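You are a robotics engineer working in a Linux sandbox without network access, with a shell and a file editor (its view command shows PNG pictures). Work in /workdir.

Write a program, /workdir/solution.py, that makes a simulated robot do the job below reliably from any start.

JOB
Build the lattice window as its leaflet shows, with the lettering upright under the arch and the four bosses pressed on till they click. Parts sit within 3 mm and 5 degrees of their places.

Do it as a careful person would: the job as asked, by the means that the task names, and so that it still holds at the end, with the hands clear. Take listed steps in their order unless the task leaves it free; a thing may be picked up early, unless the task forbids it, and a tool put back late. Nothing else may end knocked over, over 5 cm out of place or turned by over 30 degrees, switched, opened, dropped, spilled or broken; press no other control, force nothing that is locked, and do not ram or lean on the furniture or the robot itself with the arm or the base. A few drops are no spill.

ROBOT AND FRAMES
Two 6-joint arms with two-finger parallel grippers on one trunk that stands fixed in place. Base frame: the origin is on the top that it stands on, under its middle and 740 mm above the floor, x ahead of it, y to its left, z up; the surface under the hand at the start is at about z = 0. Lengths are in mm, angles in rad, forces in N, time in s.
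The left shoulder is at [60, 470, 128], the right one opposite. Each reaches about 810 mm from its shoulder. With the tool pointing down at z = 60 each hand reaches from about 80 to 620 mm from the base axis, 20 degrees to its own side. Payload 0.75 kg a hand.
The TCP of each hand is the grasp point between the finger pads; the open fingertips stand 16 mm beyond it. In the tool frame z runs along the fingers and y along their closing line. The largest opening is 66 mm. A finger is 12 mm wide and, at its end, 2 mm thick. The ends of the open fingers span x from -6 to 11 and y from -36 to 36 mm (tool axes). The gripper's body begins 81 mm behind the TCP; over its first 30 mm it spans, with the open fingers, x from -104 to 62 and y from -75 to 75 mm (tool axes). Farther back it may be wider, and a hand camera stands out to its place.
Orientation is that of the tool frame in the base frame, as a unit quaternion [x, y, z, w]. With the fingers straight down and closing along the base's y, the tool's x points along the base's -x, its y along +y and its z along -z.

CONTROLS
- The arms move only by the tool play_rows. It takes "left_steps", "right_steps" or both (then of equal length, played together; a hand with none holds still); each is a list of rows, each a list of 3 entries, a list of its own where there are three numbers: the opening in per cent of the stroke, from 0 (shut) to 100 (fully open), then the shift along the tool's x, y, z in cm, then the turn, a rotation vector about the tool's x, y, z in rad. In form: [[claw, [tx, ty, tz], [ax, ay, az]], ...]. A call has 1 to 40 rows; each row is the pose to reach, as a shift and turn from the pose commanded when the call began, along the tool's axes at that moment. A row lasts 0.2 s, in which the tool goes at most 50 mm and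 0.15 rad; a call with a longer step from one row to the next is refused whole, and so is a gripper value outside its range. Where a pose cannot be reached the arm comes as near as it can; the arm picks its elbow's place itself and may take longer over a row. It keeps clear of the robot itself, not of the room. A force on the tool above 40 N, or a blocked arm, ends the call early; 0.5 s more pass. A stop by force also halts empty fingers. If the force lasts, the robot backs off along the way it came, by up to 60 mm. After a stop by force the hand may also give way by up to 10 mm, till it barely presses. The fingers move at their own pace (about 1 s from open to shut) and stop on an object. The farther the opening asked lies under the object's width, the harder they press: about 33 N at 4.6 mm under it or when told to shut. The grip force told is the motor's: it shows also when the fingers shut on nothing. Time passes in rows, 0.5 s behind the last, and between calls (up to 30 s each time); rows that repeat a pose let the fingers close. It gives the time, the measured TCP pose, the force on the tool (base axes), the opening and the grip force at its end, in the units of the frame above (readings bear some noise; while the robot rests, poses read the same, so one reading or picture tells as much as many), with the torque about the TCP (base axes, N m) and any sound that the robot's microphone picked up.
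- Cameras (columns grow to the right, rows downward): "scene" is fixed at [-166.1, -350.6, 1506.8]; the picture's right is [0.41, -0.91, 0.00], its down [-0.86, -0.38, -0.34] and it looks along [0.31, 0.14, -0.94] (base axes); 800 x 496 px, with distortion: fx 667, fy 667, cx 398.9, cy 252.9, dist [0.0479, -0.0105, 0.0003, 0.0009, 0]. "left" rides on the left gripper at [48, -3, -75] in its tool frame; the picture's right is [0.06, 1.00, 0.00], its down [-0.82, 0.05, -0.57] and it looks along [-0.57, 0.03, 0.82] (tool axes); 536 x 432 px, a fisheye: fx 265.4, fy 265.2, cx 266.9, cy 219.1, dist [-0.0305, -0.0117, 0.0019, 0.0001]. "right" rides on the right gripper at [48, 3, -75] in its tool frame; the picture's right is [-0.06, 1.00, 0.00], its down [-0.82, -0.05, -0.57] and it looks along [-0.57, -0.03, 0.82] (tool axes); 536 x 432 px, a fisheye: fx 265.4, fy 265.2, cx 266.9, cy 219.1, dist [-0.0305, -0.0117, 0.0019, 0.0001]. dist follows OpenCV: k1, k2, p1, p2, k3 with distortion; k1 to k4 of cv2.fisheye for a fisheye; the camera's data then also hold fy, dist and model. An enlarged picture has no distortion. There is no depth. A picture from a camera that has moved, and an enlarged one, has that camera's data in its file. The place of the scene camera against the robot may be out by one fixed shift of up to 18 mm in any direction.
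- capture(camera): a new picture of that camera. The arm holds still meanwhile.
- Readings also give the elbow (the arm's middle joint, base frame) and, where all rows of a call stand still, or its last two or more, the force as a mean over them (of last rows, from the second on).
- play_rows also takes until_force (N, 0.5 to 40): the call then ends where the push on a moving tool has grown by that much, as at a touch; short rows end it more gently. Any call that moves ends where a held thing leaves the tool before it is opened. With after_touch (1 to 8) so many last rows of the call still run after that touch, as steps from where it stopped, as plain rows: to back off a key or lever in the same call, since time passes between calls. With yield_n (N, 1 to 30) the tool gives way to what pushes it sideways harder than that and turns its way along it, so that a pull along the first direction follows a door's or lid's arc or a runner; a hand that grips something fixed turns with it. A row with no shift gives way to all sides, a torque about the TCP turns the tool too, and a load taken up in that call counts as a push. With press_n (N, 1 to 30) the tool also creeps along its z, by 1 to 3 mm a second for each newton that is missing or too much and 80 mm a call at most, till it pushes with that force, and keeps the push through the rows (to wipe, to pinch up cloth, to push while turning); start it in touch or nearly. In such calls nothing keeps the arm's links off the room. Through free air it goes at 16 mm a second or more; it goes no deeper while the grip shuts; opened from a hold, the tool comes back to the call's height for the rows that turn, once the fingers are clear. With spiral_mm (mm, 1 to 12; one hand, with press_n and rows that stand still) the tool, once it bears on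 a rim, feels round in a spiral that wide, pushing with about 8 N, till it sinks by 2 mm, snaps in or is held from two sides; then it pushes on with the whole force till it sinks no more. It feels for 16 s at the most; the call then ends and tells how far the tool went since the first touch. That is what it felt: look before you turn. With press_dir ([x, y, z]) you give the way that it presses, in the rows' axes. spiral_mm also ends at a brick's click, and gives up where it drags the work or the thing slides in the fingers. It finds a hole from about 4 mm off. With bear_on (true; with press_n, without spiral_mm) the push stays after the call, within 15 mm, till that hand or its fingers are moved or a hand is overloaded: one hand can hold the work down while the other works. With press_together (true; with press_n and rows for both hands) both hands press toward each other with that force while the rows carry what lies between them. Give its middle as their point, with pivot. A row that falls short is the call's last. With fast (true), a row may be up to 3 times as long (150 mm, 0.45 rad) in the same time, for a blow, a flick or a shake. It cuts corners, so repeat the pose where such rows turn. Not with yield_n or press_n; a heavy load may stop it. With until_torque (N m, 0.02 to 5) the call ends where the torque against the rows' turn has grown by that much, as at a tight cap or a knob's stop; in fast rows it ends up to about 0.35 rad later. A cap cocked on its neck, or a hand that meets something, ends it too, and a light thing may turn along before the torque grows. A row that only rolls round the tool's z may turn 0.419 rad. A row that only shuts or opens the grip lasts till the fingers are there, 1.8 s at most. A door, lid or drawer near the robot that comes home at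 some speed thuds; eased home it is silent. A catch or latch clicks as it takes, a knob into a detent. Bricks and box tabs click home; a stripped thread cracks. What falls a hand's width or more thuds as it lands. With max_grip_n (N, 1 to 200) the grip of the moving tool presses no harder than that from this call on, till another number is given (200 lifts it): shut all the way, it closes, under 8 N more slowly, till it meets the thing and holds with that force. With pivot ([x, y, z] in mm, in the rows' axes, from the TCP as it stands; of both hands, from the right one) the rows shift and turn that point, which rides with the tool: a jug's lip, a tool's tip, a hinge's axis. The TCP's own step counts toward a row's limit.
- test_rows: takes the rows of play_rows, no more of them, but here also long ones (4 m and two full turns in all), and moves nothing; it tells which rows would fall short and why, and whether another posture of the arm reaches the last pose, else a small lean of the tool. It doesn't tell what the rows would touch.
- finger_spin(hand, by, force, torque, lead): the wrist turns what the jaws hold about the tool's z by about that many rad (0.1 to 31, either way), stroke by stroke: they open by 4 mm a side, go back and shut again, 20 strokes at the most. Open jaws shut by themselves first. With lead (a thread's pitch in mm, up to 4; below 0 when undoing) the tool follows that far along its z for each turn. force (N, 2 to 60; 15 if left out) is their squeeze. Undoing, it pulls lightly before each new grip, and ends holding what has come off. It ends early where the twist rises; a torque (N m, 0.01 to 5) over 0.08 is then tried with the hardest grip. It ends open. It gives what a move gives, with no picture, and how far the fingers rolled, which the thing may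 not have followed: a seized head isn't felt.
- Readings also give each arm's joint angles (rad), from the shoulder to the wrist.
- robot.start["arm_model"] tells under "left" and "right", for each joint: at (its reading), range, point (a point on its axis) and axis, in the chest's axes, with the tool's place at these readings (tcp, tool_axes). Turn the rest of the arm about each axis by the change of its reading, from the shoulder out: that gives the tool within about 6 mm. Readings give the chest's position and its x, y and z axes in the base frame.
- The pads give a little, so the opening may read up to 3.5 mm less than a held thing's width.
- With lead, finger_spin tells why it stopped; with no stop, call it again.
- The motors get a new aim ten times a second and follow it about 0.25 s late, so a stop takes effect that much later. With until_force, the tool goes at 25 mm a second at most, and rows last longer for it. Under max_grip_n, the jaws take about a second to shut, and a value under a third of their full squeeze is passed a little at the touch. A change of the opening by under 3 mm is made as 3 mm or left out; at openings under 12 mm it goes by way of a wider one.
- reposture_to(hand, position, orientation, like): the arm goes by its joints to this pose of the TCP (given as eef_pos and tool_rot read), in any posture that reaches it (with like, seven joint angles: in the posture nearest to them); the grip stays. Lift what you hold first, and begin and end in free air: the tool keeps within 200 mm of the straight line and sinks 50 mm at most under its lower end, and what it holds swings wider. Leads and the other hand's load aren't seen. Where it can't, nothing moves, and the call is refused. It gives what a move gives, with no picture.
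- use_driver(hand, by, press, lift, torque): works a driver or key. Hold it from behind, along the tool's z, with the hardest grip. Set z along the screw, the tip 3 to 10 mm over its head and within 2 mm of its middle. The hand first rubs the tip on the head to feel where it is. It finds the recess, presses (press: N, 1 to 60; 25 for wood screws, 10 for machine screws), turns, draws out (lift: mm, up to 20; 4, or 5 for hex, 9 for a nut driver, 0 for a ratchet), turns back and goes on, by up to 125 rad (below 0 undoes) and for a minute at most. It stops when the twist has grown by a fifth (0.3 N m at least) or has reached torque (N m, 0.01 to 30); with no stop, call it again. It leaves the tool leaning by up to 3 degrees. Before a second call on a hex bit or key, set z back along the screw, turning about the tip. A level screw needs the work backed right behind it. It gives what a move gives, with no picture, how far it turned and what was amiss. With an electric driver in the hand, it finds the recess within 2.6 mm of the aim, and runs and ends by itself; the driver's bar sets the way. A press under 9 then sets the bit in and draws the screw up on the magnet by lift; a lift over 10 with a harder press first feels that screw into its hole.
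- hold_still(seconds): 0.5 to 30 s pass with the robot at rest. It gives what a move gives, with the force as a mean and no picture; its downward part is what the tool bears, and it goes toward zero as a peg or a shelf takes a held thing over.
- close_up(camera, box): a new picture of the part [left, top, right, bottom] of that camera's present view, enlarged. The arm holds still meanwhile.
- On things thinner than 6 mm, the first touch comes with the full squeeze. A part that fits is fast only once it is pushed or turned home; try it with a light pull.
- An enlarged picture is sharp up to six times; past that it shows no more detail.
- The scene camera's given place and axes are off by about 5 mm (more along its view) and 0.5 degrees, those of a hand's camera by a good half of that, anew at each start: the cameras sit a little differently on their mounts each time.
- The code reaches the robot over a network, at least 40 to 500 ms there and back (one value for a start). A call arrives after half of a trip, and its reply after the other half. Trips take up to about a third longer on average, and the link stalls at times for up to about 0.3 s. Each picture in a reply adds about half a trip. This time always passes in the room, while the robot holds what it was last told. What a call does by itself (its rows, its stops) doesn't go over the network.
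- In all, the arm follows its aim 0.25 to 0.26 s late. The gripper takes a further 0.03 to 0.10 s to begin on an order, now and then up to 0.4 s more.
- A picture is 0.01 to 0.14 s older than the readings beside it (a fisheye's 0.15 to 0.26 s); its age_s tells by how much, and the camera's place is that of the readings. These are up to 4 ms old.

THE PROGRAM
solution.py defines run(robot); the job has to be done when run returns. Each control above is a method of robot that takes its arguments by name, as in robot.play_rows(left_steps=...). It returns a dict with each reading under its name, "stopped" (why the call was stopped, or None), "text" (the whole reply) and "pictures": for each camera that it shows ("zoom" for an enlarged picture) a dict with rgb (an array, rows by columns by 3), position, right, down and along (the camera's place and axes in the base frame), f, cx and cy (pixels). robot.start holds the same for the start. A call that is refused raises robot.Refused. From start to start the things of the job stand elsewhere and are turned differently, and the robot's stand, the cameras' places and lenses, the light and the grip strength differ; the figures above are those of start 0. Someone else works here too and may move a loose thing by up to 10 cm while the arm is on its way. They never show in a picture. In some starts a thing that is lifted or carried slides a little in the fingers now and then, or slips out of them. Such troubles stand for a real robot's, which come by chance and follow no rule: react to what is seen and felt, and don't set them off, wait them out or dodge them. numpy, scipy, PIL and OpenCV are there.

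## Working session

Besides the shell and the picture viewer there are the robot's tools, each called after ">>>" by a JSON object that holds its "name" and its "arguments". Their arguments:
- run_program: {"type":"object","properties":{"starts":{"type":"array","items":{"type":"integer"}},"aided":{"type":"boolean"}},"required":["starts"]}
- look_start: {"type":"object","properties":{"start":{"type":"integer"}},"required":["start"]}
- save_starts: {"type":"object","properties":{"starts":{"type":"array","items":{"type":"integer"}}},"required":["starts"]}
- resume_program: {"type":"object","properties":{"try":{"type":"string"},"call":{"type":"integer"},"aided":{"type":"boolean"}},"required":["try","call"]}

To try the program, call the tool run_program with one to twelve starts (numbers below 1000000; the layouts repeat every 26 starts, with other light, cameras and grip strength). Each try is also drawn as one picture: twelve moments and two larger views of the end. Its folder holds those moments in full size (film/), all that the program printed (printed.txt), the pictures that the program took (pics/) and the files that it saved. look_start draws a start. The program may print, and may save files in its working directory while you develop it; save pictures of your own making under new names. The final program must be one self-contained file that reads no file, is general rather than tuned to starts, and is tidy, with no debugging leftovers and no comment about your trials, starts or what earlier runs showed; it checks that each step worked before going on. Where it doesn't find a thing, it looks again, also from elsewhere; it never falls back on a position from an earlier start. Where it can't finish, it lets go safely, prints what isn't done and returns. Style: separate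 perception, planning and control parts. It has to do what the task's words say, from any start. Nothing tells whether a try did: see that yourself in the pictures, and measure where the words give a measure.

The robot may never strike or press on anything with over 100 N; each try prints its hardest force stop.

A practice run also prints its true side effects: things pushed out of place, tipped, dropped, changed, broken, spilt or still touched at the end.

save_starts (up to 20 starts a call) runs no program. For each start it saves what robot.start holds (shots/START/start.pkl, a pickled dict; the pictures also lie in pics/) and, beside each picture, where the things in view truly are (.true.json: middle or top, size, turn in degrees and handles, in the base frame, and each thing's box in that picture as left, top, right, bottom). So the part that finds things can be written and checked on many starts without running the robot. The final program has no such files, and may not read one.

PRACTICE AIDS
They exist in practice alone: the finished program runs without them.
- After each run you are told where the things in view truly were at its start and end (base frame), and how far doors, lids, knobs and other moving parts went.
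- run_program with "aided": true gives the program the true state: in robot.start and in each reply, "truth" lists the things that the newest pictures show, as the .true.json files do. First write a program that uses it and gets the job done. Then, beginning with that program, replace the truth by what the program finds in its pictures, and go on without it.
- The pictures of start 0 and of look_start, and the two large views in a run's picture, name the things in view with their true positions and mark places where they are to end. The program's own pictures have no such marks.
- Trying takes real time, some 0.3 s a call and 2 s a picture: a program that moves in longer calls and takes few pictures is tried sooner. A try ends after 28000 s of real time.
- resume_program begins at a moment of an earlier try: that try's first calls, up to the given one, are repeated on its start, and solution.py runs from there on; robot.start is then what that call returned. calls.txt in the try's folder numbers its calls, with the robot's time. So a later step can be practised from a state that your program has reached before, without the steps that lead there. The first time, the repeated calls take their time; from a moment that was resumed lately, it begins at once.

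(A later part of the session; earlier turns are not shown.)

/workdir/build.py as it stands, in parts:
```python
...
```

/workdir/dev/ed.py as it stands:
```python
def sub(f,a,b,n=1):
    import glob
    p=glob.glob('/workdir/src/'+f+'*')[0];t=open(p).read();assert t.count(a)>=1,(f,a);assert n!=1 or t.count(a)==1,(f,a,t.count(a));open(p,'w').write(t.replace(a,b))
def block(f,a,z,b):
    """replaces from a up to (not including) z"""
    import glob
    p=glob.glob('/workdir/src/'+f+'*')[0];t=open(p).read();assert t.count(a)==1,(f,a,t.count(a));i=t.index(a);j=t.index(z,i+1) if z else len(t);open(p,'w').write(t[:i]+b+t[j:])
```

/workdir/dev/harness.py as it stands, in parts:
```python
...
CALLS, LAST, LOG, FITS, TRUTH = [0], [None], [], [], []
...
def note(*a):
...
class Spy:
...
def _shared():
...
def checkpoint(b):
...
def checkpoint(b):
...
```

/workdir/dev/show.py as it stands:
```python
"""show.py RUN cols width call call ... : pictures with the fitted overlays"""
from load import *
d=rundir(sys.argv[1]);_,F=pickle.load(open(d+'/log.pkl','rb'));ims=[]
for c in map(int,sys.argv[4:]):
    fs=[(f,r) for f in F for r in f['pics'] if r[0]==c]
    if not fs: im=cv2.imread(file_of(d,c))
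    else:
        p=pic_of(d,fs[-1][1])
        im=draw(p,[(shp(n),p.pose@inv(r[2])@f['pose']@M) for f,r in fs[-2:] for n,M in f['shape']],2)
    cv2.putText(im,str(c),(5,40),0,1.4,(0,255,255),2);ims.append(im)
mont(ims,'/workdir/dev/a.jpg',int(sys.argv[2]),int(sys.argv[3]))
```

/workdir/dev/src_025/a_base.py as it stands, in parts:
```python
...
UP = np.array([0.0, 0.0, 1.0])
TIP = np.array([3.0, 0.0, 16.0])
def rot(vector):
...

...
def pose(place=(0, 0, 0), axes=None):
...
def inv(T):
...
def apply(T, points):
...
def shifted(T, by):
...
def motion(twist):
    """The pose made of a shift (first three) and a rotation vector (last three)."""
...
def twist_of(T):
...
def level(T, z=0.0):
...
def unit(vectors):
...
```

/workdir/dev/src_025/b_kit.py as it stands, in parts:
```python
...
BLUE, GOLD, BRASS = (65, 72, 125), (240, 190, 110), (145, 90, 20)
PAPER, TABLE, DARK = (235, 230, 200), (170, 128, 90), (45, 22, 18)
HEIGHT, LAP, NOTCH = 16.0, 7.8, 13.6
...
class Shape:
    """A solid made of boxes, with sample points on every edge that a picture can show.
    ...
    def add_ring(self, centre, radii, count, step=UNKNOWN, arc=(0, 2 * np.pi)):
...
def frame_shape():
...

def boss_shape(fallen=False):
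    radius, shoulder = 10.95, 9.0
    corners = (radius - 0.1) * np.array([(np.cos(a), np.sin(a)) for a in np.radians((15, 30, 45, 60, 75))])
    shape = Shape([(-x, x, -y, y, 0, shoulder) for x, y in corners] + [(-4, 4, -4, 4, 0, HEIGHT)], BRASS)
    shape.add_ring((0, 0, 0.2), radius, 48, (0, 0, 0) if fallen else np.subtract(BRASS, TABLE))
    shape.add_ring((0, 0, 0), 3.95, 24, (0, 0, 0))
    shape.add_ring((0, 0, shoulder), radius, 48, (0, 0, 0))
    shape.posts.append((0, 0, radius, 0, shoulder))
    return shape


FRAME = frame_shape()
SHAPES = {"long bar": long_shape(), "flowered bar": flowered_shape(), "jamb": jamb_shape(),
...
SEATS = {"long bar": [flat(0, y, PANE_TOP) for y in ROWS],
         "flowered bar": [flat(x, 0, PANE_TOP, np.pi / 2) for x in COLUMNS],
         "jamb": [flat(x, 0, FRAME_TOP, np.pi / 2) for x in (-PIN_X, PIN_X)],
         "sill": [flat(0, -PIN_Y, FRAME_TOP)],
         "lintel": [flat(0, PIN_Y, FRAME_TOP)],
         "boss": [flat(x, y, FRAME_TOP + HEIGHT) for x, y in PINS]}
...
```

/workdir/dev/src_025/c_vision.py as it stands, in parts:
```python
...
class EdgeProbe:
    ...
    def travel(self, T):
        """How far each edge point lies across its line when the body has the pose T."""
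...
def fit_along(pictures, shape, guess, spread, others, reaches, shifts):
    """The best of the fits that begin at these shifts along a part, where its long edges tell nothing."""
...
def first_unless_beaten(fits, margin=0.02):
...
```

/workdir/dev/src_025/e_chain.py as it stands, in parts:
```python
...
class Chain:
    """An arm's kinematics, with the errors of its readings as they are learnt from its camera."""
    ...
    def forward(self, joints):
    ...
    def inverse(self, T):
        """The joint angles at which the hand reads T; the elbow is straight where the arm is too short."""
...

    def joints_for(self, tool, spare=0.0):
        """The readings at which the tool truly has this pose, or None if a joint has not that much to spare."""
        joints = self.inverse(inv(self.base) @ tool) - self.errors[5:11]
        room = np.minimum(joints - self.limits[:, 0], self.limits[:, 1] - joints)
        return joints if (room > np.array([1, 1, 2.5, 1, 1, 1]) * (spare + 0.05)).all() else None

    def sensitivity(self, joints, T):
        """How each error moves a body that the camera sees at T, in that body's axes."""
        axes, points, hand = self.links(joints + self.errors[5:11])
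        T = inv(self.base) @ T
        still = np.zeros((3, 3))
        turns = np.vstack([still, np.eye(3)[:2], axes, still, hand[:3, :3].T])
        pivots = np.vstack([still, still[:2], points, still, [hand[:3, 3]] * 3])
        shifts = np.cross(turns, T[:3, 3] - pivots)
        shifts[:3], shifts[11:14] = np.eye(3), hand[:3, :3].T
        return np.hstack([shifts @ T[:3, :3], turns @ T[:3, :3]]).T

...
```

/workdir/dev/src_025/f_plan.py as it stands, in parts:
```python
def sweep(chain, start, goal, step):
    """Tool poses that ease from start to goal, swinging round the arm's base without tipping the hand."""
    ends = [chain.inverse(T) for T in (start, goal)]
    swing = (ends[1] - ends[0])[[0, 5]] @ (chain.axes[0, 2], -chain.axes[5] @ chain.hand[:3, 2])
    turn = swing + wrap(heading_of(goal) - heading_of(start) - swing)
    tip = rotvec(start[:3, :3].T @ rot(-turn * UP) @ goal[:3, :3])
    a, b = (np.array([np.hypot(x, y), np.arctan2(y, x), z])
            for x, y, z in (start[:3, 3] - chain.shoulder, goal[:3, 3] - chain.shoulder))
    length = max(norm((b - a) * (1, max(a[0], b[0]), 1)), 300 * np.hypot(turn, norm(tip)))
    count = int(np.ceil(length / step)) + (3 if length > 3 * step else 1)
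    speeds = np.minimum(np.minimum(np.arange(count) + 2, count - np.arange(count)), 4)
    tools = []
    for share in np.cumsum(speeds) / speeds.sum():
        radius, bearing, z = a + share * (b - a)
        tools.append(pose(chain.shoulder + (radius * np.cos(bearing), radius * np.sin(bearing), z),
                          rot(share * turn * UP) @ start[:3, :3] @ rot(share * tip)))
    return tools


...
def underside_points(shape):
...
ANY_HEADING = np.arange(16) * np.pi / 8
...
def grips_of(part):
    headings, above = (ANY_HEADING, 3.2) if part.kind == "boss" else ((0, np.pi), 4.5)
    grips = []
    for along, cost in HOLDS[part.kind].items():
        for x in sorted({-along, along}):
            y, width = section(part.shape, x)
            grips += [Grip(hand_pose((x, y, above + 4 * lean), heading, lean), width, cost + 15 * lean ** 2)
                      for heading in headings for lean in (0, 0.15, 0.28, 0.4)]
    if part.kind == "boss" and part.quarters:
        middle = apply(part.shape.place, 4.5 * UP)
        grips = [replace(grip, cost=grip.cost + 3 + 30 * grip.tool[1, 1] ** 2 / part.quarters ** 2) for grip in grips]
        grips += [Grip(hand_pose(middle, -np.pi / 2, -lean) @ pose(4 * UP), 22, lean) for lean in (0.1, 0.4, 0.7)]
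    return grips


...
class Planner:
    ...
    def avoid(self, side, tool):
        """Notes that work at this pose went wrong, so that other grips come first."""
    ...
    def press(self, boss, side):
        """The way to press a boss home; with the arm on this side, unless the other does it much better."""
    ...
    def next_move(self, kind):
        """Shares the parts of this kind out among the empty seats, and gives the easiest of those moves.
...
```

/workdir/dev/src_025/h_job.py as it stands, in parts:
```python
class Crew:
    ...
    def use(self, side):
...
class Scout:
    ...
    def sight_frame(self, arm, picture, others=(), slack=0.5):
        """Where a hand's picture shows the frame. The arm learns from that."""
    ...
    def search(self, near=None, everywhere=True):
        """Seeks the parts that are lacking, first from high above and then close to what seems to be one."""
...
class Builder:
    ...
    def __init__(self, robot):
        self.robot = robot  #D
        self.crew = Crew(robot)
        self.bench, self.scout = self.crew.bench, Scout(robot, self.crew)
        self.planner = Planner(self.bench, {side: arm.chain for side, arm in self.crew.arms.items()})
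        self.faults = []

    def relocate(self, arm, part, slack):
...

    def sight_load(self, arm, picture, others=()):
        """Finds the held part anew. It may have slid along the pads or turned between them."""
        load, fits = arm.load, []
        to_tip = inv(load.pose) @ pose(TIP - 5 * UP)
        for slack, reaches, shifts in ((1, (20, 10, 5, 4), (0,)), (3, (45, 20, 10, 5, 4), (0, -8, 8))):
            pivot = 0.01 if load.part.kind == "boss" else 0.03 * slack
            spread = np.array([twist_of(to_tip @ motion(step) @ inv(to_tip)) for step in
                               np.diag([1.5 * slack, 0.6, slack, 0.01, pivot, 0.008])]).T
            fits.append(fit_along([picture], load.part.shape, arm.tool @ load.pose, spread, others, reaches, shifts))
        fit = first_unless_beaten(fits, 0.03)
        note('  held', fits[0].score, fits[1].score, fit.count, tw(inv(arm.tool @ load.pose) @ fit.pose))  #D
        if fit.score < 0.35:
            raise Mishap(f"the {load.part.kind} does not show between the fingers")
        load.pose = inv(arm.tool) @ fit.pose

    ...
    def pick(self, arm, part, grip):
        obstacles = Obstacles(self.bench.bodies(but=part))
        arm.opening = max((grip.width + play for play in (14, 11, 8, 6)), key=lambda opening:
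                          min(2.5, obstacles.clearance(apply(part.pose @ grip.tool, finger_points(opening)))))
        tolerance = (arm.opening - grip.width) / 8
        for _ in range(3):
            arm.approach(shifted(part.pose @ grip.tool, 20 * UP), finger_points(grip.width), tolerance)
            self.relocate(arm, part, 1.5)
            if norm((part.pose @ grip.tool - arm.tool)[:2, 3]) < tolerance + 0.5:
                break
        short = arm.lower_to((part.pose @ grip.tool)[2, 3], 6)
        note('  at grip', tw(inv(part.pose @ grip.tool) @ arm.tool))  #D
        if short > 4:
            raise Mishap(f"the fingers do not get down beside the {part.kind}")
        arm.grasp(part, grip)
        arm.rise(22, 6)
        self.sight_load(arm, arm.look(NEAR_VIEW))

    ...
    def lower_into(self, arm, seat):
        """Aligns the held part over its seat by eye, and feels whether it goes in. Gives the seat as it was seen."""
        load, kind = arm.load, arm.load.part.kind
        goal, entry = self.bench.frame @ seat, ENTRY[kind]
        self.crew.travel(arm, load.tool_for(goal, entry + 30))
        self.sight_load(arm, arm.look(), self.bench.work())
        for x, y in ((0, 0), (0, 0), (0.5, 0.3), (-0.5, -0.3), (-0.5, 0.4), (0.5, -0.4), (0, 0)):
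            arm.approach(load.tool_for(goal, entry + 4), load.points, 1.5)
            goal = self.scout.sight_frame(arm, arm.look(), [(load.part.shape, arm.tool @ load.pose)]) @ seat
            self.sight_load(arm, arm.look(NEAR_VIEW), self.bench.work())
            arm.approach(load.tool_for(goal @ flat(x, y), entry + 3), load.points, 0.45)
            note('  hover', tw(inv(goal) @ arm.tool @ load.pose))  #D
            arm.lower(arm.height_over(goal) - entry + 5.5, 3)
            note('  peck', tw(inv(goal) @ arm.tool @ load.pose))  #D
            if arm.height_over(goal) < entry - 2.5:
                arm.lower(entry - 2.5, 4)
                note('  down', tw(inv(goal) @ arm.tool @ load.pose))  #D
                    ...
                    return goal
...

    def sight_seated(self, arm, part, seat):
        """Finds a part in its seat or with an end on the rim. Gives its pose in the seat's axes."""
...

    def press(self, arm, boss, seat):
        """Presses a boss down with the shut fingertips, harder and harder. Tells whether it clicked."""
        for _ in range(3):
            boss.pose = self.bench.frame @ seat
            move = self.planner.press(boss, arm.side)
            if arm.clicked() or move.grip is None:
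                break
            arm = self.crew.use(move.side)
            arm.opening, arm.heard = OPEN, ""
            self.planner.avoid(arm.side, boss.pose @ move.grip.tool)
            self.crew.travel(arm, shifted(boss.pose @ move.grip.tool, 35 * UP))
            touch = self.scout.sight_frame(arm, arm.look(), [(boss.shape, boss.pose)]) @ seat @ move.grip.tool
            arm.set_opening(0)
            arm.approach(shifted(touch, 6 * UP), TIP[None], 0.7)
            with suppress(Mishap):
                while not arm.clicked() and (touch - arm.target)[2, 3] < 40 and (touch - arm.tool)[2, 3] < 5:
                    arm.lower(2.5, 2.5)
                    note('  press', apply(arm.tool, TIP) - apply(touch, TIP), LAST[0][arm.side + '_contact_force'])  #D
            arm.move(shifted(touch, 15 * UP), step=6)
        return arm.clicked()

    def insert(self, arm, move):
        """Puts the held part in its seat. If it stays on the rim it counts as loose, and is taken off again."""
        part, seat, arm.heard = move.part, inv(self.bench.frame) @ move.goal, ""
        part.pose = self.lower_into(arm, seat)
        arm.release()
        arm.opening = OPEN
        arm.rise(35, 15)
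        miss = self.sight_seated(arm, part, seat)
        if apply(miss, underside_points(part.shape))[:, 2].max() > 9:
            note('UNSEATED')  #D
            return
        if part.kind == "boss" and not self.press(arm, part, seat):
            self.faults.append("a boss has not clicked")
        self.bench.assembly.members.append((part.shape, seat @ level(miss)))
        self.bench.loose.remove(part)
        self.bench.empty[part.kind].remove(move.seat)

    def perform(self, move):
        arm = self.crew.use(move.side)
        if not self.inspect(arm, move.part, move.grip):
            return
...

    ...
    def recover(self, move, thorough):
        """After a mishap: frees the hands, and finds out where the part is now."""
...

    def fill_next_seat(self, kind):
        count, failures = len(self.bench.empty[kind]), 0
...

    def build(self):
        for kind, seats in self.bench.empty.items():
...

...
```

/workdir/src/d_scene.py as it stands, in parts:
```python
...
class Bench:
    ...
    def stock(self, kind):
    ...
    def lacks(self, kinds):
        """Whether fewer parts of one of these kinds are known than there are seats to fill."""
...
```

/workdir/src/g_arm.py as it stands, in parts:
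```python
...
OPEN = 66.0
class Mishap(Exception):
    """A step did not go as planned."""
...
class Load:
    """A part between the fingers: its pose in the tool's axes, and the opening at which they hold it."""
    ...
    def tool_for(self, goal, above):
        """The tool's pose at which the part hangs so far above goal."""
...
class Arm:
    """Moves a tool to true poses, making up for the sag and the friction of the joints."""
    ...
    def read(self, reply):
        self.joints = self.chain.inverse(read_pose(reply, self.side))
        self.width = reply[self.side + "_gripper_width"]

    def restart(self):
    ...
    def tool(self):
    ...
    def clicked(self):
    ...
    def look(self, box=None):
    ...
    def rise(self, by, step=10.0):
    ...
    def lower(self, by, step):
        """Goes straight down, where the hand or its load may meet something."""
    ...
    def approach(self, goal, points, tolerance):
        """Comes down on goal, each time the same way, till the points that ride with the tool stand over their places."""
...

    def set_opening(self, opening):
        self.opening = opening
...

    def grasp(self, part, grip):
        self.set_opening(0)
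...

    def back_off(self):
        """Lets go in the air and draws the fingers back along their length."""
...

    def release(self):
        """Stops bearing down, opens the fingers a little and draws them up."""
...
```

```bash
cd /workdir && cat > dev/p1.py <<'EOF'
exec(open('/workdir/dev/ed.py').read())
block('b_','def boss_shape','FRAME = frame_shape()','''def drum(radius, top, count):
    """Boxes that nearly fill an upright cylinder."""
    angles = np.linspace(0, np.pi / 2, count + 2)[1:-1]
    return [(-x, x, -y, y, 0, top) for x, y in (radius - 0.1) * np.c_[np.cos(angles), np.sin(angles)]]


def boss_shape(fallen=False):
    radius, shoulder, cap_radius, cap_rim = 10.95, 9.0, 6.95, 14.3
    shape = Shape(drum(radius, shoulder, 5) + drum(cap_radius, cap_rim, 3) + drum(2, HEIGHT, 1), BRASS)
    shape.add_ring((0, 0, 0.2), radius, 48, (0, 0, 0) if fallen else np.subtract(BRASS, TABLE))
    shape.add_ring((0, 0, shoulder), radius, 48, (0, 0, 0))
    if fallen:
        shape.add_ring((0, 0, 0), 3.95, 24, (0, 0, 0))
    else:
        shape.add_ring((0, 0, cap_rim), cap_radius, 40, (0, 0, 0))
    shape.posts.append((0, 0, radius, 0, shoulder))
    return shape


''')
sub('e_','''    def sensitivity(self''','''    def within_reach(self, tool):
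        """The fingertips at the same place, and the hand leaning back as far as it takes to keep the elbow bent."""
        tip = apply(tool, TIP)
        axis = unit(np.cross(tip - self.shoulder, UP))
        for lean in np.arange(0, 0.3, 0.01):
            leaning = pose(tip, rot(lean * axis)) @ shifted(tool, -tip)
            if self.readings_at(leaning)[2] - self.limits[2, 0] > 0.18:
                return leaning
        return tool

    def sensitivity(self''')
sub('e_','''    def joints_for(self, tool, spare=0.0):
        """The readings at which the tool truly has this pose, or None if a joint has not that much to spare."""
        joints = self.inverse(inv(self.base) @ tool) - self.errors[5:11]
''','''    def readings_at(self, tool):
        return self.inverse(inv(self.base) @ tool) - self.errors[5:11]

    def joints_for(self, tool, spare=0.0):
        """The readings at which the tool truly has this pose, or None if a joint has not that much to spare."""
        joints = self.readings_at(tool)
''')
sub('f_','''        tools.append(pose(chain.shoulder + (radius * np.cos(bearing), radius * np.sin(bearing), z),
                          rot(share * turn * UP) @ start[:3, :3] @ rot(share * tip)))
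    return tools''','''        tools.append(pose(chain.shoulder + (radius * np.cos(bearing), radius * np.sin(bearing), z),
                          rot(share * turn * UP) @ start[:3, :3] @ rot(share * tip)))
    return [chain.within_reach(tool) for tool in tools]''')
sub('f_','''    headings, above = (ANY_HEADING, 3.2) if part.kind == "boss" else ((0, np.pi), 4.5)''','''    headings, above, lean_cost = (ANY_HEADING, 3.2, 30) if part.kind == "boss" else ((0, np.pi), 4.5, 15)''')
sub('f_','cost + 15 * lean ** 2)','cost + lean_cost * lean ** 2)')
sub('g_','''        self.width = reply[self.side + "_gripper_width"]
''','''        self.width, self.push = reply[self.side + "_gripper_width"], reply[self.side + "_contact_force"][2]
''')
block('g_','    def grasp(self','    def back_off','''    def grasp(self, part, place, grip):
        """Shuts the fingers on a part that has this pose. They draw it into their middle."""
        self.set_opening(0)
        note('  width', self.width)  #D
        if not -4.5 < self.width - grip.width < 3:
            raise Mishap(f"the fingers missed the {part.kind}")
        miss = (inv(self.tool) @ place @ grip.tool)[:3, 3]
        self.load = Load(part, shifted(inv(grip.tool), miss * (1, 0, 1)), self.width)

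''')
sub('h_','''        arm.grasp(part, grip)
        arm.rise''','''        arm.grasp(part, part.pose, grip)
        arm.rise''')
sub('h_','arm.grasp(part, grip)','arm.grasp(part, fit.pose, grip)')
block('h_','    def sight_load','        note(\'  held\'','''    def sight_load(self, arm, picture, others=()):
        """Finds the held part anew. Unless it has slid along the pads, it sits as deep as it was gripped."""
        load, fits = arm.load, []
        to_tip = inv(load.pose) @ pose(TIP - 5 * UP)
        for slack, depth, reaches, shifts in ((1, 0.15, (20, 10, 5, 4), (0,)), (3, 3, (45, 20, 10, 5, 4), (0, -8, 8))):
            pivot = 0.01 if load.part.kind == "boss" else 0.03 * slack
            spread = np.array([twist_of(to_tip @ motion(step) @ inv(to_tip)) for step in
                               np.diag([1.5 * slack, 0.6, depth, 0.01, pivot, 0.008])]).T
            fits.append(fit_along([picture], load.part.shape, arm.tool @ load.pose, spread, others, reaches, shifts))
        fit = first_unless_beaten(fits, 0.05)
''')
sub('h_','''(-0.5, 0.4), (0.5, -0.4), (0, 0)):
''','''(-0.5, 0.4), (0.5, -0.4)):
            if arm.chain.joints_for(load.tool_for(goal, entry + 15), 0.05) is None:
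                raise Mishap(f"the {kind} has turned between the fingers")
''')
EOF
python3 dev/p1.py && python3 build.py && cd dev && cat sv.py && for s in 37 38 39 40 41 42 43 44; do grep "blob boss" ../runs/025_start$s/notes.txt | head -4 | awk '{printf "%s ",$5}'; done
```

```text
2209 lines
"""sv.py RUN calls... : replays take_stock"""
exec(open("/workdir/dev/load.py").read())
d=rundir(sys.argv[1]);OUT=sys.stdout;ims=[]
sh=_shared()
class U(pickle.Unpickler):
    def persistent_load(s,k): return sh[k]
calls=[a for a in sys.argv[2:] if a.isdigit()] or sorted([f.split('stock')[-1][:-4] for f in glob.glob(d+'/own/stock*')],key=int)
quiet='q' in sys.argv
if quiet: OUT=io.StringIO()
_p=Mosaic.patches
def patches(s,c,o):
    r=_p(s,c,o)
    im=np.clip(np.dstack([128-300*s.yellow,128+60*s.light,128+200*s.red]),0,255).astype(np.uint8)*s.seen[...,None]
    m=np.zeros(s.seen.shape,bool)
    for b in r:
        ij=np.rint((b[:,:2]-s.plan.points[0,0,:2])/2).astype(int);m[ij[:,0],ij[:,1]]=1
        if not quiet: print('   patch',b.mean(0)[:2],len(b)*4,'red %.2f yel %.2f'%(np.median(s.red[ij[:,0],ij[:,1]]),np.median(s.yellow[ij[:,0],ij[:,1]])))
    im[ndimage.binary_dilation(m)&~m]=(0,255,0);ims.append(im[::-1,::-1].copy());return r
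Mosaic.patches=patches
for c in calls:
    B,recs,am,truth=U(open(f'{d}/own/stock{c}.pkl','rb')).load();CALLS[0]=c
    pics=[pic_of(d,r) for r in recs];t=time.time()
    have=[p.pose for p in B.loose]+[T for _,T in B.work()[1:]]
    found=_take(B,pics,am)
    print(c,'%.0fs'%(time.time()-t),[(p.kind,p.quarters,round(float(p.score),2),p.pose[:3,3].round().astype(int).tolist(),round(np.degrees(yaw_of(p.pose)))) for p in found] if am else (len(found),min([p.score for p in found] or [0])),
      'TRUE',[(t['centre'],t['yaw'],t['tilt']) for t in truth if am and min(norm(T[:3,3]+8*UP-t['centre']) for T in have)>(29 if 'lintel' in t['name'] else 18)])
    if not quiet:
        for p in pics[-2:]: ims.append(draw(p,[(f.shape,f.pose) for f in found],2))
if not quiet: mont(ims,'/workdir/dev/a.jpg',3,600)
0.80 0.79 0.74 0.72 0.84 0.83 0.78 0.80 0.75 0.74 0.81 0.70 0.79 0.83 0.86 0.75 0.77 0.00 0.83 0.79 0.85 0.75 0.78 0.82 0.70 0.76 0.68 0.78 0.88 0.85 0.87 0.84 
```

```bash
cd /workdir/dev && f(){ s=$1; c=$(ls ../runs/025_start$s/own/stock* | sed 's/.*stock//; s/.pkl//' | sort -n | head -1); echo $s $(python3 sv.py 025_start$s $c | grep "blob boss\|TRUE" | awk '/blob/{printf "%s:%s ",$4,$5} /TRUE/{print $3,$4}'); }; (for s in 37 38 39 40; do f $s; done) & (for s in 41 42 43 44; do f $s; done); wait
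```

```text
41 0:0.73 0:0.00 0:0.80 0:0.75 0:0.74 (15, np.float64(0.60724195778754))
37 0:0.78 0:0.78 0:0.73 0:0.74 (15, np.float64(0.661952771371747))
42 0:0.78 0:0.74 0:0.74 0:0.78 (15, np.float64(0.664280082174454))
38 0:0.80 0:0.79 0:0.79 0:0.79 (15, np.float64(0.5534289962578364))
43 0:0.63 0:0.72 0:0.64 0:0.72 (15, np.float64(0.622034821362363))
39 0:0.73 0:0.69 0:0.78 0:0.71 (15, np.float64(0.5997682914853245))
40 0:0.73 0:0.79 0:0.82 0:0.75 (15, np.float64(0.5833322965299658))
44 0:0.85 0:0.81 0:0.82 0:0.81 (15, np.float64(0.5483661636222409))
```

```bash
cd /workdir/dev && sed -n 96,202p ../src/d_scene.py; grep -l "FOUND \[('boss" ../runs/02*/notes.txt | while read f; do r=$(basename $(dirname $f)); echo $r; grep "FOUND \[('boss" $f | cut -c1-80; python3 sv.py $r $(grep "FOUND \[('boss" $f | awk '{print $1}') q | cut -c1-140; done
```

```text
class Survey:
    """Tells by their edges which parts lie in patches of their colour."""

    LEAST_AREA = {RED: 1300, BRASS: 150, PINE: 600}
    WIDTH = {RED: 26, BRASS: 24, PINE: 16}

    def __init__(self, pictures, fixtures, known, ground):
        """The known parts aren't sought again. The ground lists sets of bodies that a fallen part may lie on."""
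        self.pictures, self.fixtures, self.known, self.ground = pictures, fixtures, list(known), ground

    def parts(self, patch, colour, kinds):
        width = self.WIDTH[colour]
        for _ in range(5):
            for part in self.known:
                patch = patch[~beside(patch, level(part.pose), part.shape.low - 5, part.shape.high + 5)]
            if len(patch) * Plan.CELL ** 2 < self.LEAST_AREA[colour]:
                return
            run, length = longest_run(patch, width, gap=40)
            best = self.identify(kinds, run, length)
            note('  blob', best.kind, best.quarters, best.score, best.pose[:3, 3], length)  #D
            if best.score > Part.FAIR_SCORE:
                self.known.append(best)
                yield best
            else:
                patch = patch[~beside(patch, run, (-length / 2, -width), (length / 2, width))]

    def identify(self, kinds, run, length):
        """The new part that fits best on a strip with this pose and length."""
        def merit(part):
            left_over = np.clip(length - 2 * part.shape.high[0] - 10, 0, 40)
            return part.score - left_over / 400 - 0.02 * bool(part.quarters) - 0.02 * part.perched

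        def best_of(trials):
            fits = [part for part in map(self.examine, trials) if not any(map(part.is_at, self.known))]
            return max(fits + [best], key=merit)

        best = Part(kinds[0], run)
        best = best_of(way for kind in kinds for T in placings(kind, run, length) for way in self.ways(kind, T))
        if best.score > Part.LEAST_SCORE and best.kind != "boss":
            line = best.pose @ flat((inv(best.pose) @ run)[0, 3], 0)
            best = best_of(way for kind in kinds for T in placings(kind, line, length, 11) for way in self.ways(kind, T))
        return best_of([best])

    def ways(self, kind, T):
        """The ways in which a part that shows at T may lie: after a fall, on any side and on top of other things."""
        if self.ground is None:
            yield Part(kind, level(T))
            return
        eye = self.best_pictures(Part(kind, T))[-1].pose[:3, 3]
        slant = (eye - T[:3, 3]) * (1, 1, 0) / (eye[2] - T[2, 3] - HEIGHT)
        for quarters, shape in enumerate(POSTURES[kind]):
            count = (1, 8, 8)[quarters] if kind == "boss" else (1, 2, 1)[quarters]
            for turn in range(count):
                rests = []
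                for bodies in self.ground:
                    rest = T
                    for _ in range(2):
                        spot = shifted(level(T), slant * (rest - T)[2, 3]) @ flat(0, 0, 0, 2 * np.pi * turn / count)
                        rest = come_to_rest(shape, spot, bodies)
                    if not any(abs(rest - other)[2, 3] < 3 for other in rests):
                        rests.append(rest)
                        yield Part(kind, rest, quarters)

    def best_pictures(self, part):
        def quality(picture):
            rays = picture.pose[:3, 3] - points
            return (picture.shows(picture.pixels(points)) * unit(rays)[:, 2] ** 2 / np.maximum(norm(rays), 210)).sum()

        points = part.footprint()
        return sorted(self.pictures, key=quality)[-2:]

    def examine(self, guess):
        """Fits a part to the two pictures that show its place best.

        Its score is lowered by what neither shows, by a wrong colour, and where the two differ.
        """
        spread = guess.spread(3.5, 0.25 if guess.kind == "boss" else 0.02)
        fits, shown, tones = [], [], []
        for picture in self.best_pictures(guess):
            eye = picture.pose[:3, 3]
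            reaches = (max(round(10 * picture.focal[0] / norm(eye - guess.pose[:3, 3])), 10), 7, 4)
            fit = fit_pose([picture], guess.shape, guess.pose, spread, self.fixtures, reaches)
            if guess.kind == "boss" and guess.quarters == 2:
                fit.score += 0.06 if shows_plain_ring(picture, fit.pose @ guess.shape.place) else -0.1
            points = apply(fit.pose, guess.shape.inner_points)
            pixels = picture.pixels(points)
            fits.append(fit)
            shown.append(picture.shows(pixels) & (cast(eye, points, self.fixtures)[0] > 1))
            tones.append(picture.sample(pixels[None], picture.tones)[0, shown[-1]])
        score = np.average([fit.score for fit in fits], weights=[fit.count + 1e-6 for fit in fits])
        score *= min(1, 0.15 + np.any(shown, axis=0).mean()) * min(1, 0.4 + share_in_colour(guess.kind, np.vstack(tones)))
        discord = np.clip(norm((fits[0].pose - fits[-1].pose)[:2, 3]) - 4, 0, 8) / 80
        return replace(guess, pose=settle(fits[-1].pose), score=score - discord)


def share_in_colour(kind, tones):
    """The share of these tones that suit a part of this kind."""
    if kind in KINDS_BY_COLOUR[RED]:
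        suits = tones[:, 0] > 0.15
    else:
        suits = goldenness(tones) > (0.15 if kind == "boss" else 0.02)
    return suits.sum() / max(len(suits), 1)


def score_of(finding):
    return finding.score

020_start36
846   FOUND [('boss', 2, 0.78, [400.0, -158.0, 0.0], -154)]
852   FOUND [('boss', 2, 0.78, [400.0, -158.0, 0.0], -148)]
923   FOUND [('boss', 2, 0.91, [473.0, -270.0, 0.0], 145)]
929   FOUND [('boss', 2, 0.92, [474.0, -270.0, 0.0], 150)]
953   FOUND [('boss', 1, 0.69, [433.0, -281.0, 0.0], -112)]
959   FOUND [('boss', 1, 0.63, [433.0, -281.0, 0.0], -111)]
979   FOUND [('boss', 0, 0.81, [380.0, -260.0, 0.0], 115)]
985   FOUND [('boss', 0, 0.63, [380.0, -260.0, 0.0], 139)]
846 2s [('boss', 2, 0.78, [400, -158, 0], -150)] TRUE [([394.0, -162.0, 8.0], 141.0, 153)]
852 2s [('boss', 2, 0.78, [400, -158, 0], -148)] TRUE [([394.0, -162.0, 8.0], 141.0, 153)]
923 2s [('boss', 2, 0.9, [473, -271, 0], 149)] TRUE [([469.0, -273.0, 8.0], 73.0, 153)]
929 2s [('boss', 2, 0.92, [474, -270, 0], 150)] TRUE [([469.0, -273.0, 8.0], 73.0, 153)]
953 2s [('boss', 1, 0.69, [433, -281, 0], -112)] TRUE [([427.0, -285.0, 11.0], -112.0, 90)]
959 2s [('boss', 1, 0.64, [433, -281, 0], -113)] TRUE [([427.0, -285.0, 11.0], -112.0, 90)]
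979 2s [('boss', 0, 0.79, [380, -260, 0], 120)] TRUE [([375.0, -264.0, 8.0], -45.0, 0)]
985 2s [('boss', 0, 0.66, [380, -259, 0], 124)] TRUE [([375.0, -264.0, 8.0], -45.0, 0)]
021_start3
2084   FOUND [('boss', 0, 0.78, [470.0, -545.0, 0.0], 84)]
2090   FOUND [('boss', 0, 0.78, [470.0, -545.0, 0.0], 54)]
2171   FOUND [('boss', 0, 0.77, [460.0, -158.0, 0.0], 18)]
2177   FOUND [('boss', 0, 0.67, [459.0, -158.0, 0.0], 146)]
2084 3s [('boss', 0, 0.78, [470, -545, 0], 53)] TRUE [([485.0, -546.0, 8.0], -171.0, 0)]
2090 4s [('boss', 0, 0.76, [470, -545, 0], 68)] TRUE [([485.0, -546.0, 8.0], -171.0, 0)]
2171 2s [('boss', 0, 0.76, [460, -158, 0], 112)] TRUE [([473.0, -159.0, 8.0], 54.0, 0)]
2177 3s [('boss', 0, 0.7, [460, -158, 0], 90)] TRUE [([473.0, -159.0, 8.0], 54.0, 0)]
021_start5
1085   FOUND [('boss', 0, 0.81, [449.0, -37.0, 0.0], 141)]
1092   FOUND [('boss', 0, 0.72, [449.0, -36.0, 0.0], 104)]
1112   FOUND [('boss', 0, 0.87, [445.0, -41.0, 0.0], 126)]
1119   FOUND [('boss', 0, 0.7, [445.0, -41.0, 0.0], 107)]
1198   FOUND [('boss', 0, 0.68, [470.0, 94.0, 0.0], 167)]
1204   FOUND [('boss', 0, 0.73, [469.0, 94.0, 0.0], 0)]
1299   FOUND [('boss', 0, 0.82, [145.0, 113.0, 0.0], 88)]
1308   FOUND [('boss', 0, 0.81, [145.0, 112.0, 0.0], 3)]
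1085 2s [('boss', 0, 0.8, [448, -36, 0], 138)] TRUE [([475.0, 79.0, 8.0], -148.0, 0), ([453.0, -53.0, 8.0], 138.0, 0), ([602.0, -223.0, 8.0]
1092 3s [('boss', 0, 0.74, [449, -36, 0], 116)] TRUE [([475.0, 79.0, 8.0], -148.0, 0), ([453.0, -53.0, 8.0], 138.0, 0), ([602.0, -223.0, 8.0
1112 2s [('boss', 0, 0.85, [445, -41, 0], 134)] TRUE [([475.0, 79.0, 8.0], -148.0, 0), ([451.0, -58.0, 8.0], 126.0, 0), ([602.0, -223.0, 8.0
1119 3s [('boss', 0, 0.72, [445, -41, 0], 100)] TRUE [([475.0, 79.0, 8.0], -148.0, 0), ([451.0, -58.0, 8.0], 126.0, 0), ([602.0, -223.0, 8.0
1198 2s [('boss', 0, 0.73, [470, 94, 0], 0)] TRUE [([475.0, 78.0, 8.0], -148.0, 0), ([236.0, -4.0, 47.0], 0.0, 0), ([404.0, -4.0, 47.0], 113
1204 2s [('boss', 0, 0.73, [469, 95, 0], 75)] TRUE [([475.0, 78.0, 8.0], -148.0, 0), ([236.0, -4.0, 47.0], 0.0, 0), ([404.0, -4.0, 47.0], 11
1299 2s [('boss', 0, 0.79, [145, 113, 0], 68)] TRUE [([404.0, 202.0, 47.0], -24.0, 0), ([236.0, -4.0, 47.0], 0.0, 0), ([404.0, -4.0, 47.0], 
1308 2s [('boss', 0, 0.82, [145, 113, 0], 29)] TRUE [([404.0, 202.0, 47.0], -24.0, 0), ([236.0, -4.0, 47.0], 0.0, 0), ([404.0, -4.0, 47.0], 
025_start39
682   FOUND [('boss', 0, 0.74, [389.0, -197.0, 0.0], 44)]
688   FOUND [('boss', 0, 0.67, [388.0, -198.0, 0.0], 1)]
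682 2s [('boss', 0, 0.72, [389, -197, 0], 44)] TRUE []
688 2s [('boss', 0, 0.68, [388, -198, 0], 1)] TRUE []
025_start42
674   FOUND [('boss', 0, 0.81, [536.0, -303.0, 0.0], 68)]
680   FOUND [('boss', 0, 0.77, [536.0, -302.0, 0.0], 9)]
674 2s [('boss', 0, 0.76, [536, -303, 0], 68)] TRUE []
680 2s [('boss', 0, 0.75, [536, -302, 0], 9)] TRUE []
```

```bash
cd /workdir && cat > dev/r3.py <<'EOF'


def from_file(robot, name, calls):
    spy = Spy(robot); LAST[0] = robot.start
    d = _shared(); d['robot'] = spy
    class U(pickle.Unpickler):
        def persistent_load(s, k): return d[k]
    b, _ = U(open('/workdir/dev/ck/' + name, 'rb')).load(); CALLS[0] = calls
    return b
def tell(b, arm):
    arm.look()
    for t in TRUTH[-1][1] or ():
        if 'boss' in t['name'] or 'lintel' in t['name']: note(' TRUE', {k: v for k, v in t.items() if k not in ('box', 'size')})
def run(robot):
    b = from_file(robot, '405_195_83_309_-463_225.pkl', 775)
    e = [e for e in pickle.load(open('/workdir/runs/025_start41/log.pkl', 'rb'))[0] if e['call'] <= 775]
    for side, arm in b.crew.arms.items():
        last = [x for x in e if x['side'] == side][-1]
        arm.read(robot.start); arm.aim, arm.sense, arm.command = last['aim'], last['sense'], arm.chain.forward(last['cmd'])
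    try:
        arm = b.crew.arms['right']; arm.opening = OPEN; arm.heard = ''
        boss = b.bench.stock('boss')[0]; seat = SEATS['boss'][3]
        tell(b, arm)
        b.sight_seated(arm, boss, seat)
        boss.pose = b.bench.frame @ seat
        move = b.planner.press(boss, 'right')
        b.crew.travel(arm, shifted(boss.pose @ move.grip.tool, 35 * UP))
        touch = b.scout.sight_frame(arm, arm.look(), [(boss.shape, boss.pose)]) @ seat @ move.grip.tool
        arm.look([190, 60, 350, 220])
        arm.set_opening(0)
        arm.approach(shifted(touch, 6 * UP), TIP[None], 0.7)
        def say(): note('  press', apply(arm.tool, TIP) - apply(touch, TIP), LAST[0][arm.side + '_contact_force'])
        with suppress(Mishap):
            while not arm.clicked() and (touch - arm.target)[2, 3] < 22:
                arm.lower(2.5, 2.5); say()
            middle = arm.target
            for radius in (2, 4):
                for a in np.arange(6) * np.pi / 3:
                    if not arm.clicked():
                        note('wiggle', radius, a)
                        arm.move(shifted(middle, rot(a * UP) @ (radius, 0, 0)), step=3, free=False); say()
        arm.move(shifted(touch, 15 * UP), step=6)
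        arm.opening = OPEN; arm.rise(20)
        b.sight_seated(arm, boss, seat)
        tell(b, arm)
        arm.look([190, 60, 350, 220])
    except Exception:
        note(traceback.format_exc())
    pickle.dump((LOG, FITS), open('log.pkl', 'wb'))
EOF
python3 build.py dev/r3.py
```

```text
2258 lines
```

>>> {"name": "resume_program", "arguments": {"try": "025_start41", "call": 775, "aided": true}}

```text
start 41: the program ran to its end; ended at 1752 s after 32 calls; force stops 1, the hardest at 40 N; side effects: none; picture: runs/026_start41/film.png
truly, at the start (base frame, mm): long lattice bar middle [219.0, 385.0, 8.0], turned -77.0 degrees; long lattice bar middle [276.0, 409.0, 8.0], turned -89.0 degrees; long lattice bar middle [101.0, 269.0, 8.0], turned 84.0 degrees; flowered lattice bar middle [152.0, 42.0, 8.0], turned 79.0 degrees; flowered lattice bar middle [302.0, -107.0, 8.0], turned 144.0 degrees; flowered lattice bar middle [479.0, -326.0, 8.0], turned -16.0 degrees; flowered lattice bar middle [367.0, -215.0, 8.0], turned 2.0 degrees; window jamb middle [103.0, -251.0, 8.0], turned -131.0 degrees; window jamb middle [371.0, -451.0, 8.0], turned -141.0 degrees; window sill middle [371.0, 379.0, 8.0], turned -90.0 degrees; arched lintel middle [508.0, 400.0, 8.0], turned -84.0 degrees; corner boss middle [448.0, 167.0, 8.0], turned 168.0 degrees; corner boss middle [453.0, 80.0, 8.0], turned 124.0 degrees; corner boss middle [602.0, -221.0, 8.0], turned -172.0 degrees; corner boss middle [427.0, -110.0, 8.0], turned -160.0 degrees; window frame middle [320.0, 100.0, 24.0], turned -90.0 degrees
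truly, at the end (base frame, mm): long lattice bar middle [359.0, 101.0, 14.0], turned -90.0 degrees; long lattice bar middle [321.0, 100.0, 14.0], turned -90.0 degrees; long lattice bar middle [283.0, 100.0, 14.0], turned 90.0 degrees; flowered lattice bar middle [321.0, 119.0, 14.0], turned -180.0 degrees; flowered lattice bar middle [321.0, 157.0, 14.0], turned 0.0 degrees; flowered lattice bar middle [321.0, 82.0, 14.0], turned -180.0 degrees; flowered lattice bar middle [321.0, 44.0, 14.0], turned -180.0 degrees; window jamb middle [320.0, 203.0, 30.0], turned 0.0 degrees; window jamb middle [321.0, -3.0, 30.0], turned -180.0 degrees; window sill middle [237.0, 100.0, 30.0], turned -89.0 degrees; arched lintel middle [417.0, 100.0, 30.0], turned -90.0 degrees; corner boss middle [404.0, 204.0, 47.0], turned -67.0 degrees; corner boss middle [236.0, 203.0, 47.0], turned 157.0 degrees; corner boss middle [405.0, -2.0, 47.0], turned 162.0 degrees; corner boss middle [237.0, -3.0, 47.0], turned -133.0 degrees; window frame middle [321.0, 101.0, 24.0], turned -90.0 degrees
```

```bash
cd /workdir && cut -c1-220 runs/026_start41/notes.txt; ls runs/026_start41/own; cd dev; python3 show.py 026_start41 2 600 $(ls ../runs/026_start41/own | sed 's/.png//' | sort -n | sed -n '4p;$p')
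```

```text
776  TRUE {'name': 'arched lintel', 'centre': [417.0, 100.0, 30.0], 'yaw': -89.0, 'tilt': 0, 'foot_top_z': [22.0, 38.0]}
776  TRUE {'name': 'corner boss', 'centre': [404.0, 204.0, 47.0], 'yaw': -67.0, 'tilt': 0, 'foot_top_z': [39.0, 55.0]}
776  TRUE {'name': 'corner boss', 'centre': [236.0, 203.0, 47.0], 'yaw': 157.0, 'tilt': 0, 'foot_top_z': [39.0, 55.0]}
776  TRUE {'name': 'corner boss', 'centre': [405.0, -2.0, 48.0], 'yaw': 163.0, 'tilt': 0, 'foot_top_z': [40.0, 56.0]}
776  TRUE {'name': 'corner boss', 'centre': [237.0, -3.0, 47.0], 'yaw': -133.0, 'tilt': 0, 'foot_top_z': [39.0, 55.0]}
777   frame 0.62 494.40 [-0.1 0.4 0.5 -1.8 2.2 6.4]
777  SEATED 0.75 124.00 [-0.7 0.3 0.5 1.4 -0.3 0. ]
779   frame 0.62 495.17 [-0.1 0.6 0.5 1. -0.2 4.4]
782    appr [-5.9 5.7] 8.15 -1.06 -1.06 [ 12.4 10.4 -16.3 4. 8.9 11.6]
783    appr [-2.1 -1.1] 2.42 -4.45 -4.45 [ -0.7 -9.5 32.4 7. -21.1 -4.4]
784    appr [-0.7 2.6] 2.73 2.46 2.46 [ 3.9 8.7 -24.5 -0.5 14.8 11.5]
785    appr [ 0.3 -1.1] 1.16 -4.42 -4.42 [-0. 1.4 11.9 -4. -9.4 3.6]
786    appr [-1.3 0.2] 1.29 1.27 1.27 [ 3. -6.3 7.6 -2.8 -3. 2. ]
787    appr [-0.2 1. ] 0.99 2.06 2.06 [ 0.7 -4.9 2.6 1.5 -4.3 -2.5]
788    appr [0.3 0. ] 0.35 -0.43 -0.43 [-0.7 5.9 -9.9 0.8 7.4 -3.8]
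789   press [0.2 0.9 4.3] [0.3, 1.5, 3.4]
790   press [-0. 0.7 1.5] [6.4, 8.7, 7.4]
791   press [-0.1 0.8 1.4] [11.4, 14.3, 13.7]
792   press [-0. 0.9 1.4] [6.1, 6.7, 13.6]
793   press [0. 1.1 1.4] [8.8, 10.6, 16.5]
794   press [0.3 1.4 1.3] [8.5, 12.3, 17.6]
795   press [0.5 1.6 1.3] [-3.3, -3.1, 14.0]
796   press [0.5 1.7 1.3] [3.8, 5.2, 21.0]
797   press [0.6 1.6 1.3] [-1.2, -2.2, 20.9]
798   press [0.5 1.7 1.2] [3.5, 5.1, 24.2]
799   press [0.6 1.7 1.2] [3.5, 2.9, 26.7]
800   press [0.6 1.7 1.2] [1.9, 1.6, 27.1]
800 wiggle 2 0.00
801   press [0.6 1.7 1.2] [-16.6, -22.4, 17.1]
801 wiggle 2 1.05
802    TEXT heard: snap | stopped in row 2 (right hand): the force on the tool passed its limit at 40 N (the readings are from after the stop); the commanded pose is now the measured one
805   frame 0.62 448.48 [ 0.1 0.7 0.4 1.2 -0.3 5.2]
805  SEATED 0.73 124.00 [-0.1 -0.4 0.4 2.5 -0.5 -0. ]
806  TRUE {'name': 'arched lintel', 'centre': [417.0, 100.0, 30.0], 'yaw': -90.0, 'tilt': 0, 'foot_top_z': [22.0, 38.0]}
806  TRUE {'name': 'corner boss', 'centre': [404.0, 204.0, 47.0], 'yaw': -67.0, 'tilt': 0, 'foot_top_z': [39.0, 55.0]}
806  TRUE {'name': 'corner boss', 'centre': [236.0, 203.0, 47.0], 'yaw': 157.0, 'tilt': 0, 'foot_top_z': [39.0, 55.0]}
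806  TRUE {'name': 'corner boss', 'centre': [405.0, -2.0, 47.0], 'yaw': 162.0, 'tilt': 0, 'foot_top_z': [39.0, 55.0]}
806  TRUE {'name': 'corner boss', 'centre': [237.0, -3.0, 47.0], 'yaw': -133.0, 'tilt': 0, 'foot_top_z': [39.0, 55.0]}
776.png
777.png
779.png
780.png
805.png
806.png
807.png
```

View /workdir/dev/a.jpg

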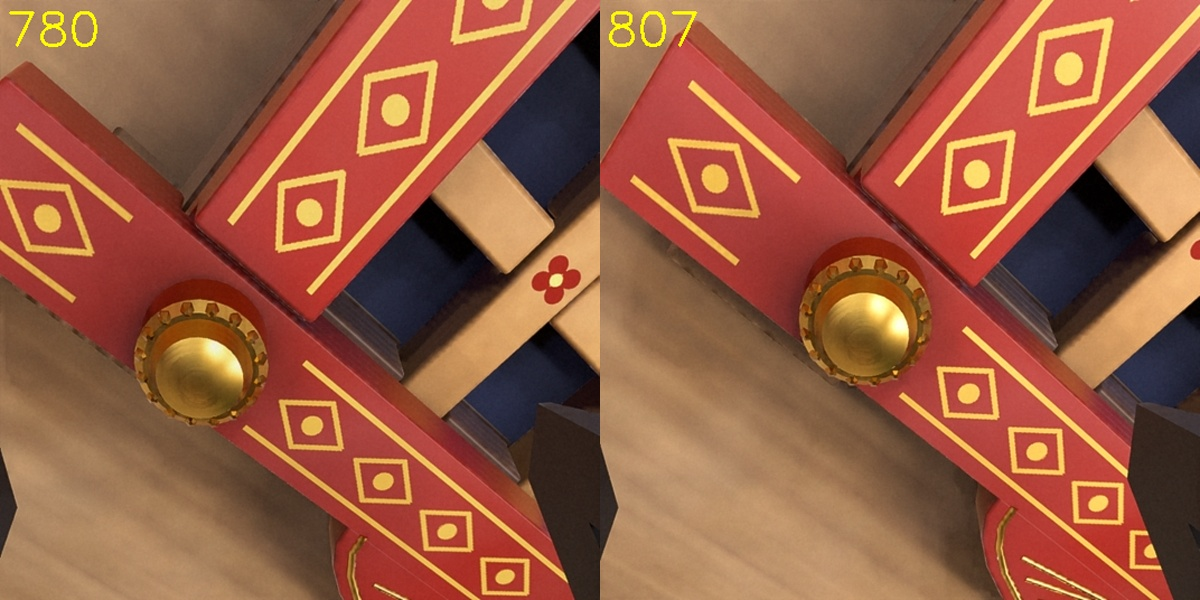

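```bash
cd /workdir
cat > dev/p1.py <<'EOF'
exec(open('/workdir/dev/ed.py').read())
sub('g_','''    def set_opening(self''','''    def press_home(self, touch, phase):
        """Bears down harder and harder from this pose on, till it clicks. Rocking the push frees what sticks."""
        def stuck():
            note('  press', apply(self.tool, TIP) - apply(touch, TIP), LAST[0][self.side + '_contact_force'])  #D
            return not self.clicked() and (touch - self.tool)[2, 3] < 5

        while stuck() and self.push < 22 and (touch - self.target)[2, 3] < 22:
            self.lower(2.5, 2.5)
        middle = self.target
        for share in np.linspace(0, 1, 18):
            if not stuck():
                break
            aside = rot((phase + 19 * share) * UP) @ (1 + 2 * share, 0, -10 * share)
            self.move(shifted(middle, aside), step=3, free=False)

    def set_opening(self''')
block('h_','    def press(self, arm, boss','    def perform','''    def press(self, arm, boss, seat):
        """Presses a boss down with the shut fingertips. Tells whether it clicked."""
        for attempt in range(3):
            boss.pose = self.bench.frame @ seat
            move = self.planner.press(boss, arm.side)
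            if arm.clicked() or move.grip is None:
                break
            arm = self.crew.use(move.side)
            arm.opening, arm.heard = OPEN, ""
            self.planner.avoid(arm.side, boss.pose @ move.grip.tool)
            self.crew.travel(arm, shifted(boss.pose @ move.grip.tool, 35 * UP))
            touch = self.scout.sight_frame(arm, arm.look(), [(boss.shape, boss.pose)]) @ seat @ move.grip.tool
            arm.set_opening(0)
            arm.approach(shifted(touch, 6 * UP), TIP[None], 0.7)
            with suppress(Mishap):
                arm.press_home(touch, phase=2 * attempt)
            arm.move(shifted(touch, 15 * UP), step=6)
        return arm.clicked()

    def insert(self, arm, move):
        """Puts the held part in its seat. If it doesn't go home it counts as loose, and is taken off again."""
        part, seat, arm.heard = move.part, inv(self.bench.frame) @ move.goal, ""
        part.pose = self.lower_into(arm, seat)
        arm.release()
        arm.opening = OPEN
        arm.rise(35, 15)
        miss = self.sight_seated(arm, part, seat)
        if apply(miss, underside_points(part.shape))[:, 2].max() > 9:
            note('UNSEATED')  #D
            return
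        if part.kind == "boss" and not self.press(arm, part, seat):
            self.stubborn.append(move.seat)
            if self.stubborn.count(move.seat) < 3:
                return
            self.faults.append("a boss has not clicked")
        self.bench.assembly.members.append((part.shape, seat @ level(miss)))
        self.bench.loose.remove(part)
        self.bench.empty[part.kind].remove(move.seat)

''')
sub('h_','''        self.faults = []
''','''        self.stubborn, self.faults = [], []
''')
block('h_','    def fill_next_seat','    def build(self)','''    def choose_move(self, kind):
        """The next move towards seating a part of this kind. Where there is none, the parts are sought anew."""
        for _ in range(3):
            if self.bench.lacks([kind]):
                with suppress(Mishap):
                    self.scout.search()
            move = self.planner.next_move(kind)
            if move:
                return move
            self.bench.loose = [part for part in self.bench.loose if part.kind != kind]
        raise Mishap(f"no {kind} lies within reach")

    def fill_next_seat(self, kind):
        count, failures = len(self.bench.empty[kind]), 0
        for _ in range(4 * self.PATIENCE):
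            checkpoint(self)  #D
            move = self.choose_move(kind)
            note('MOVE', move.part.kind, move.side, move.cost, 'seat', move.seat, 'from', move.part.pose[:2, 3], 'to', move.goal[:2, 3], 'grip', apply(move.grip.tool, TIP)[0], np.arccos(-move.grip.tool[2, 2]))  #D
            try:
                self.perform(move)
            except Mishap as mishap:
                note('MISHAP', mishap)  #D
                print(f"Trying again, since {mishap}.")
                failures += 1
                self.recover(move, thorough=failures % 3 == 0)
            if len(self.bench.empty[kind]) < count:
                return
            if failures == self.PATIENCE:
                break
        raise Mishap(f"too many tries with a {kind} failed")

''')
EOF
python3 dev/p1.py && python3 build.py && grep -h MOVE runs/025_*/notes.txt runs/019_*/notes.txt | sed 's/ bar//' | awk '$5>8' | cut -c1-110
```

```text
2233 lines
746 MOVE boss right 61.87 seat 3 from [ 615.1 -230.9] to [417.2 -11.4] grip 0.00 0.28
196 MOVE flowered left 56.70 seat None from [288.3 258.2] to [182.1 201.3] grip -19.00 0.00
1052 MOVE boss left 35.85 seat 1 from [382.2 135.2] to [409.6 107. ] grip 0.00 0.40
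```

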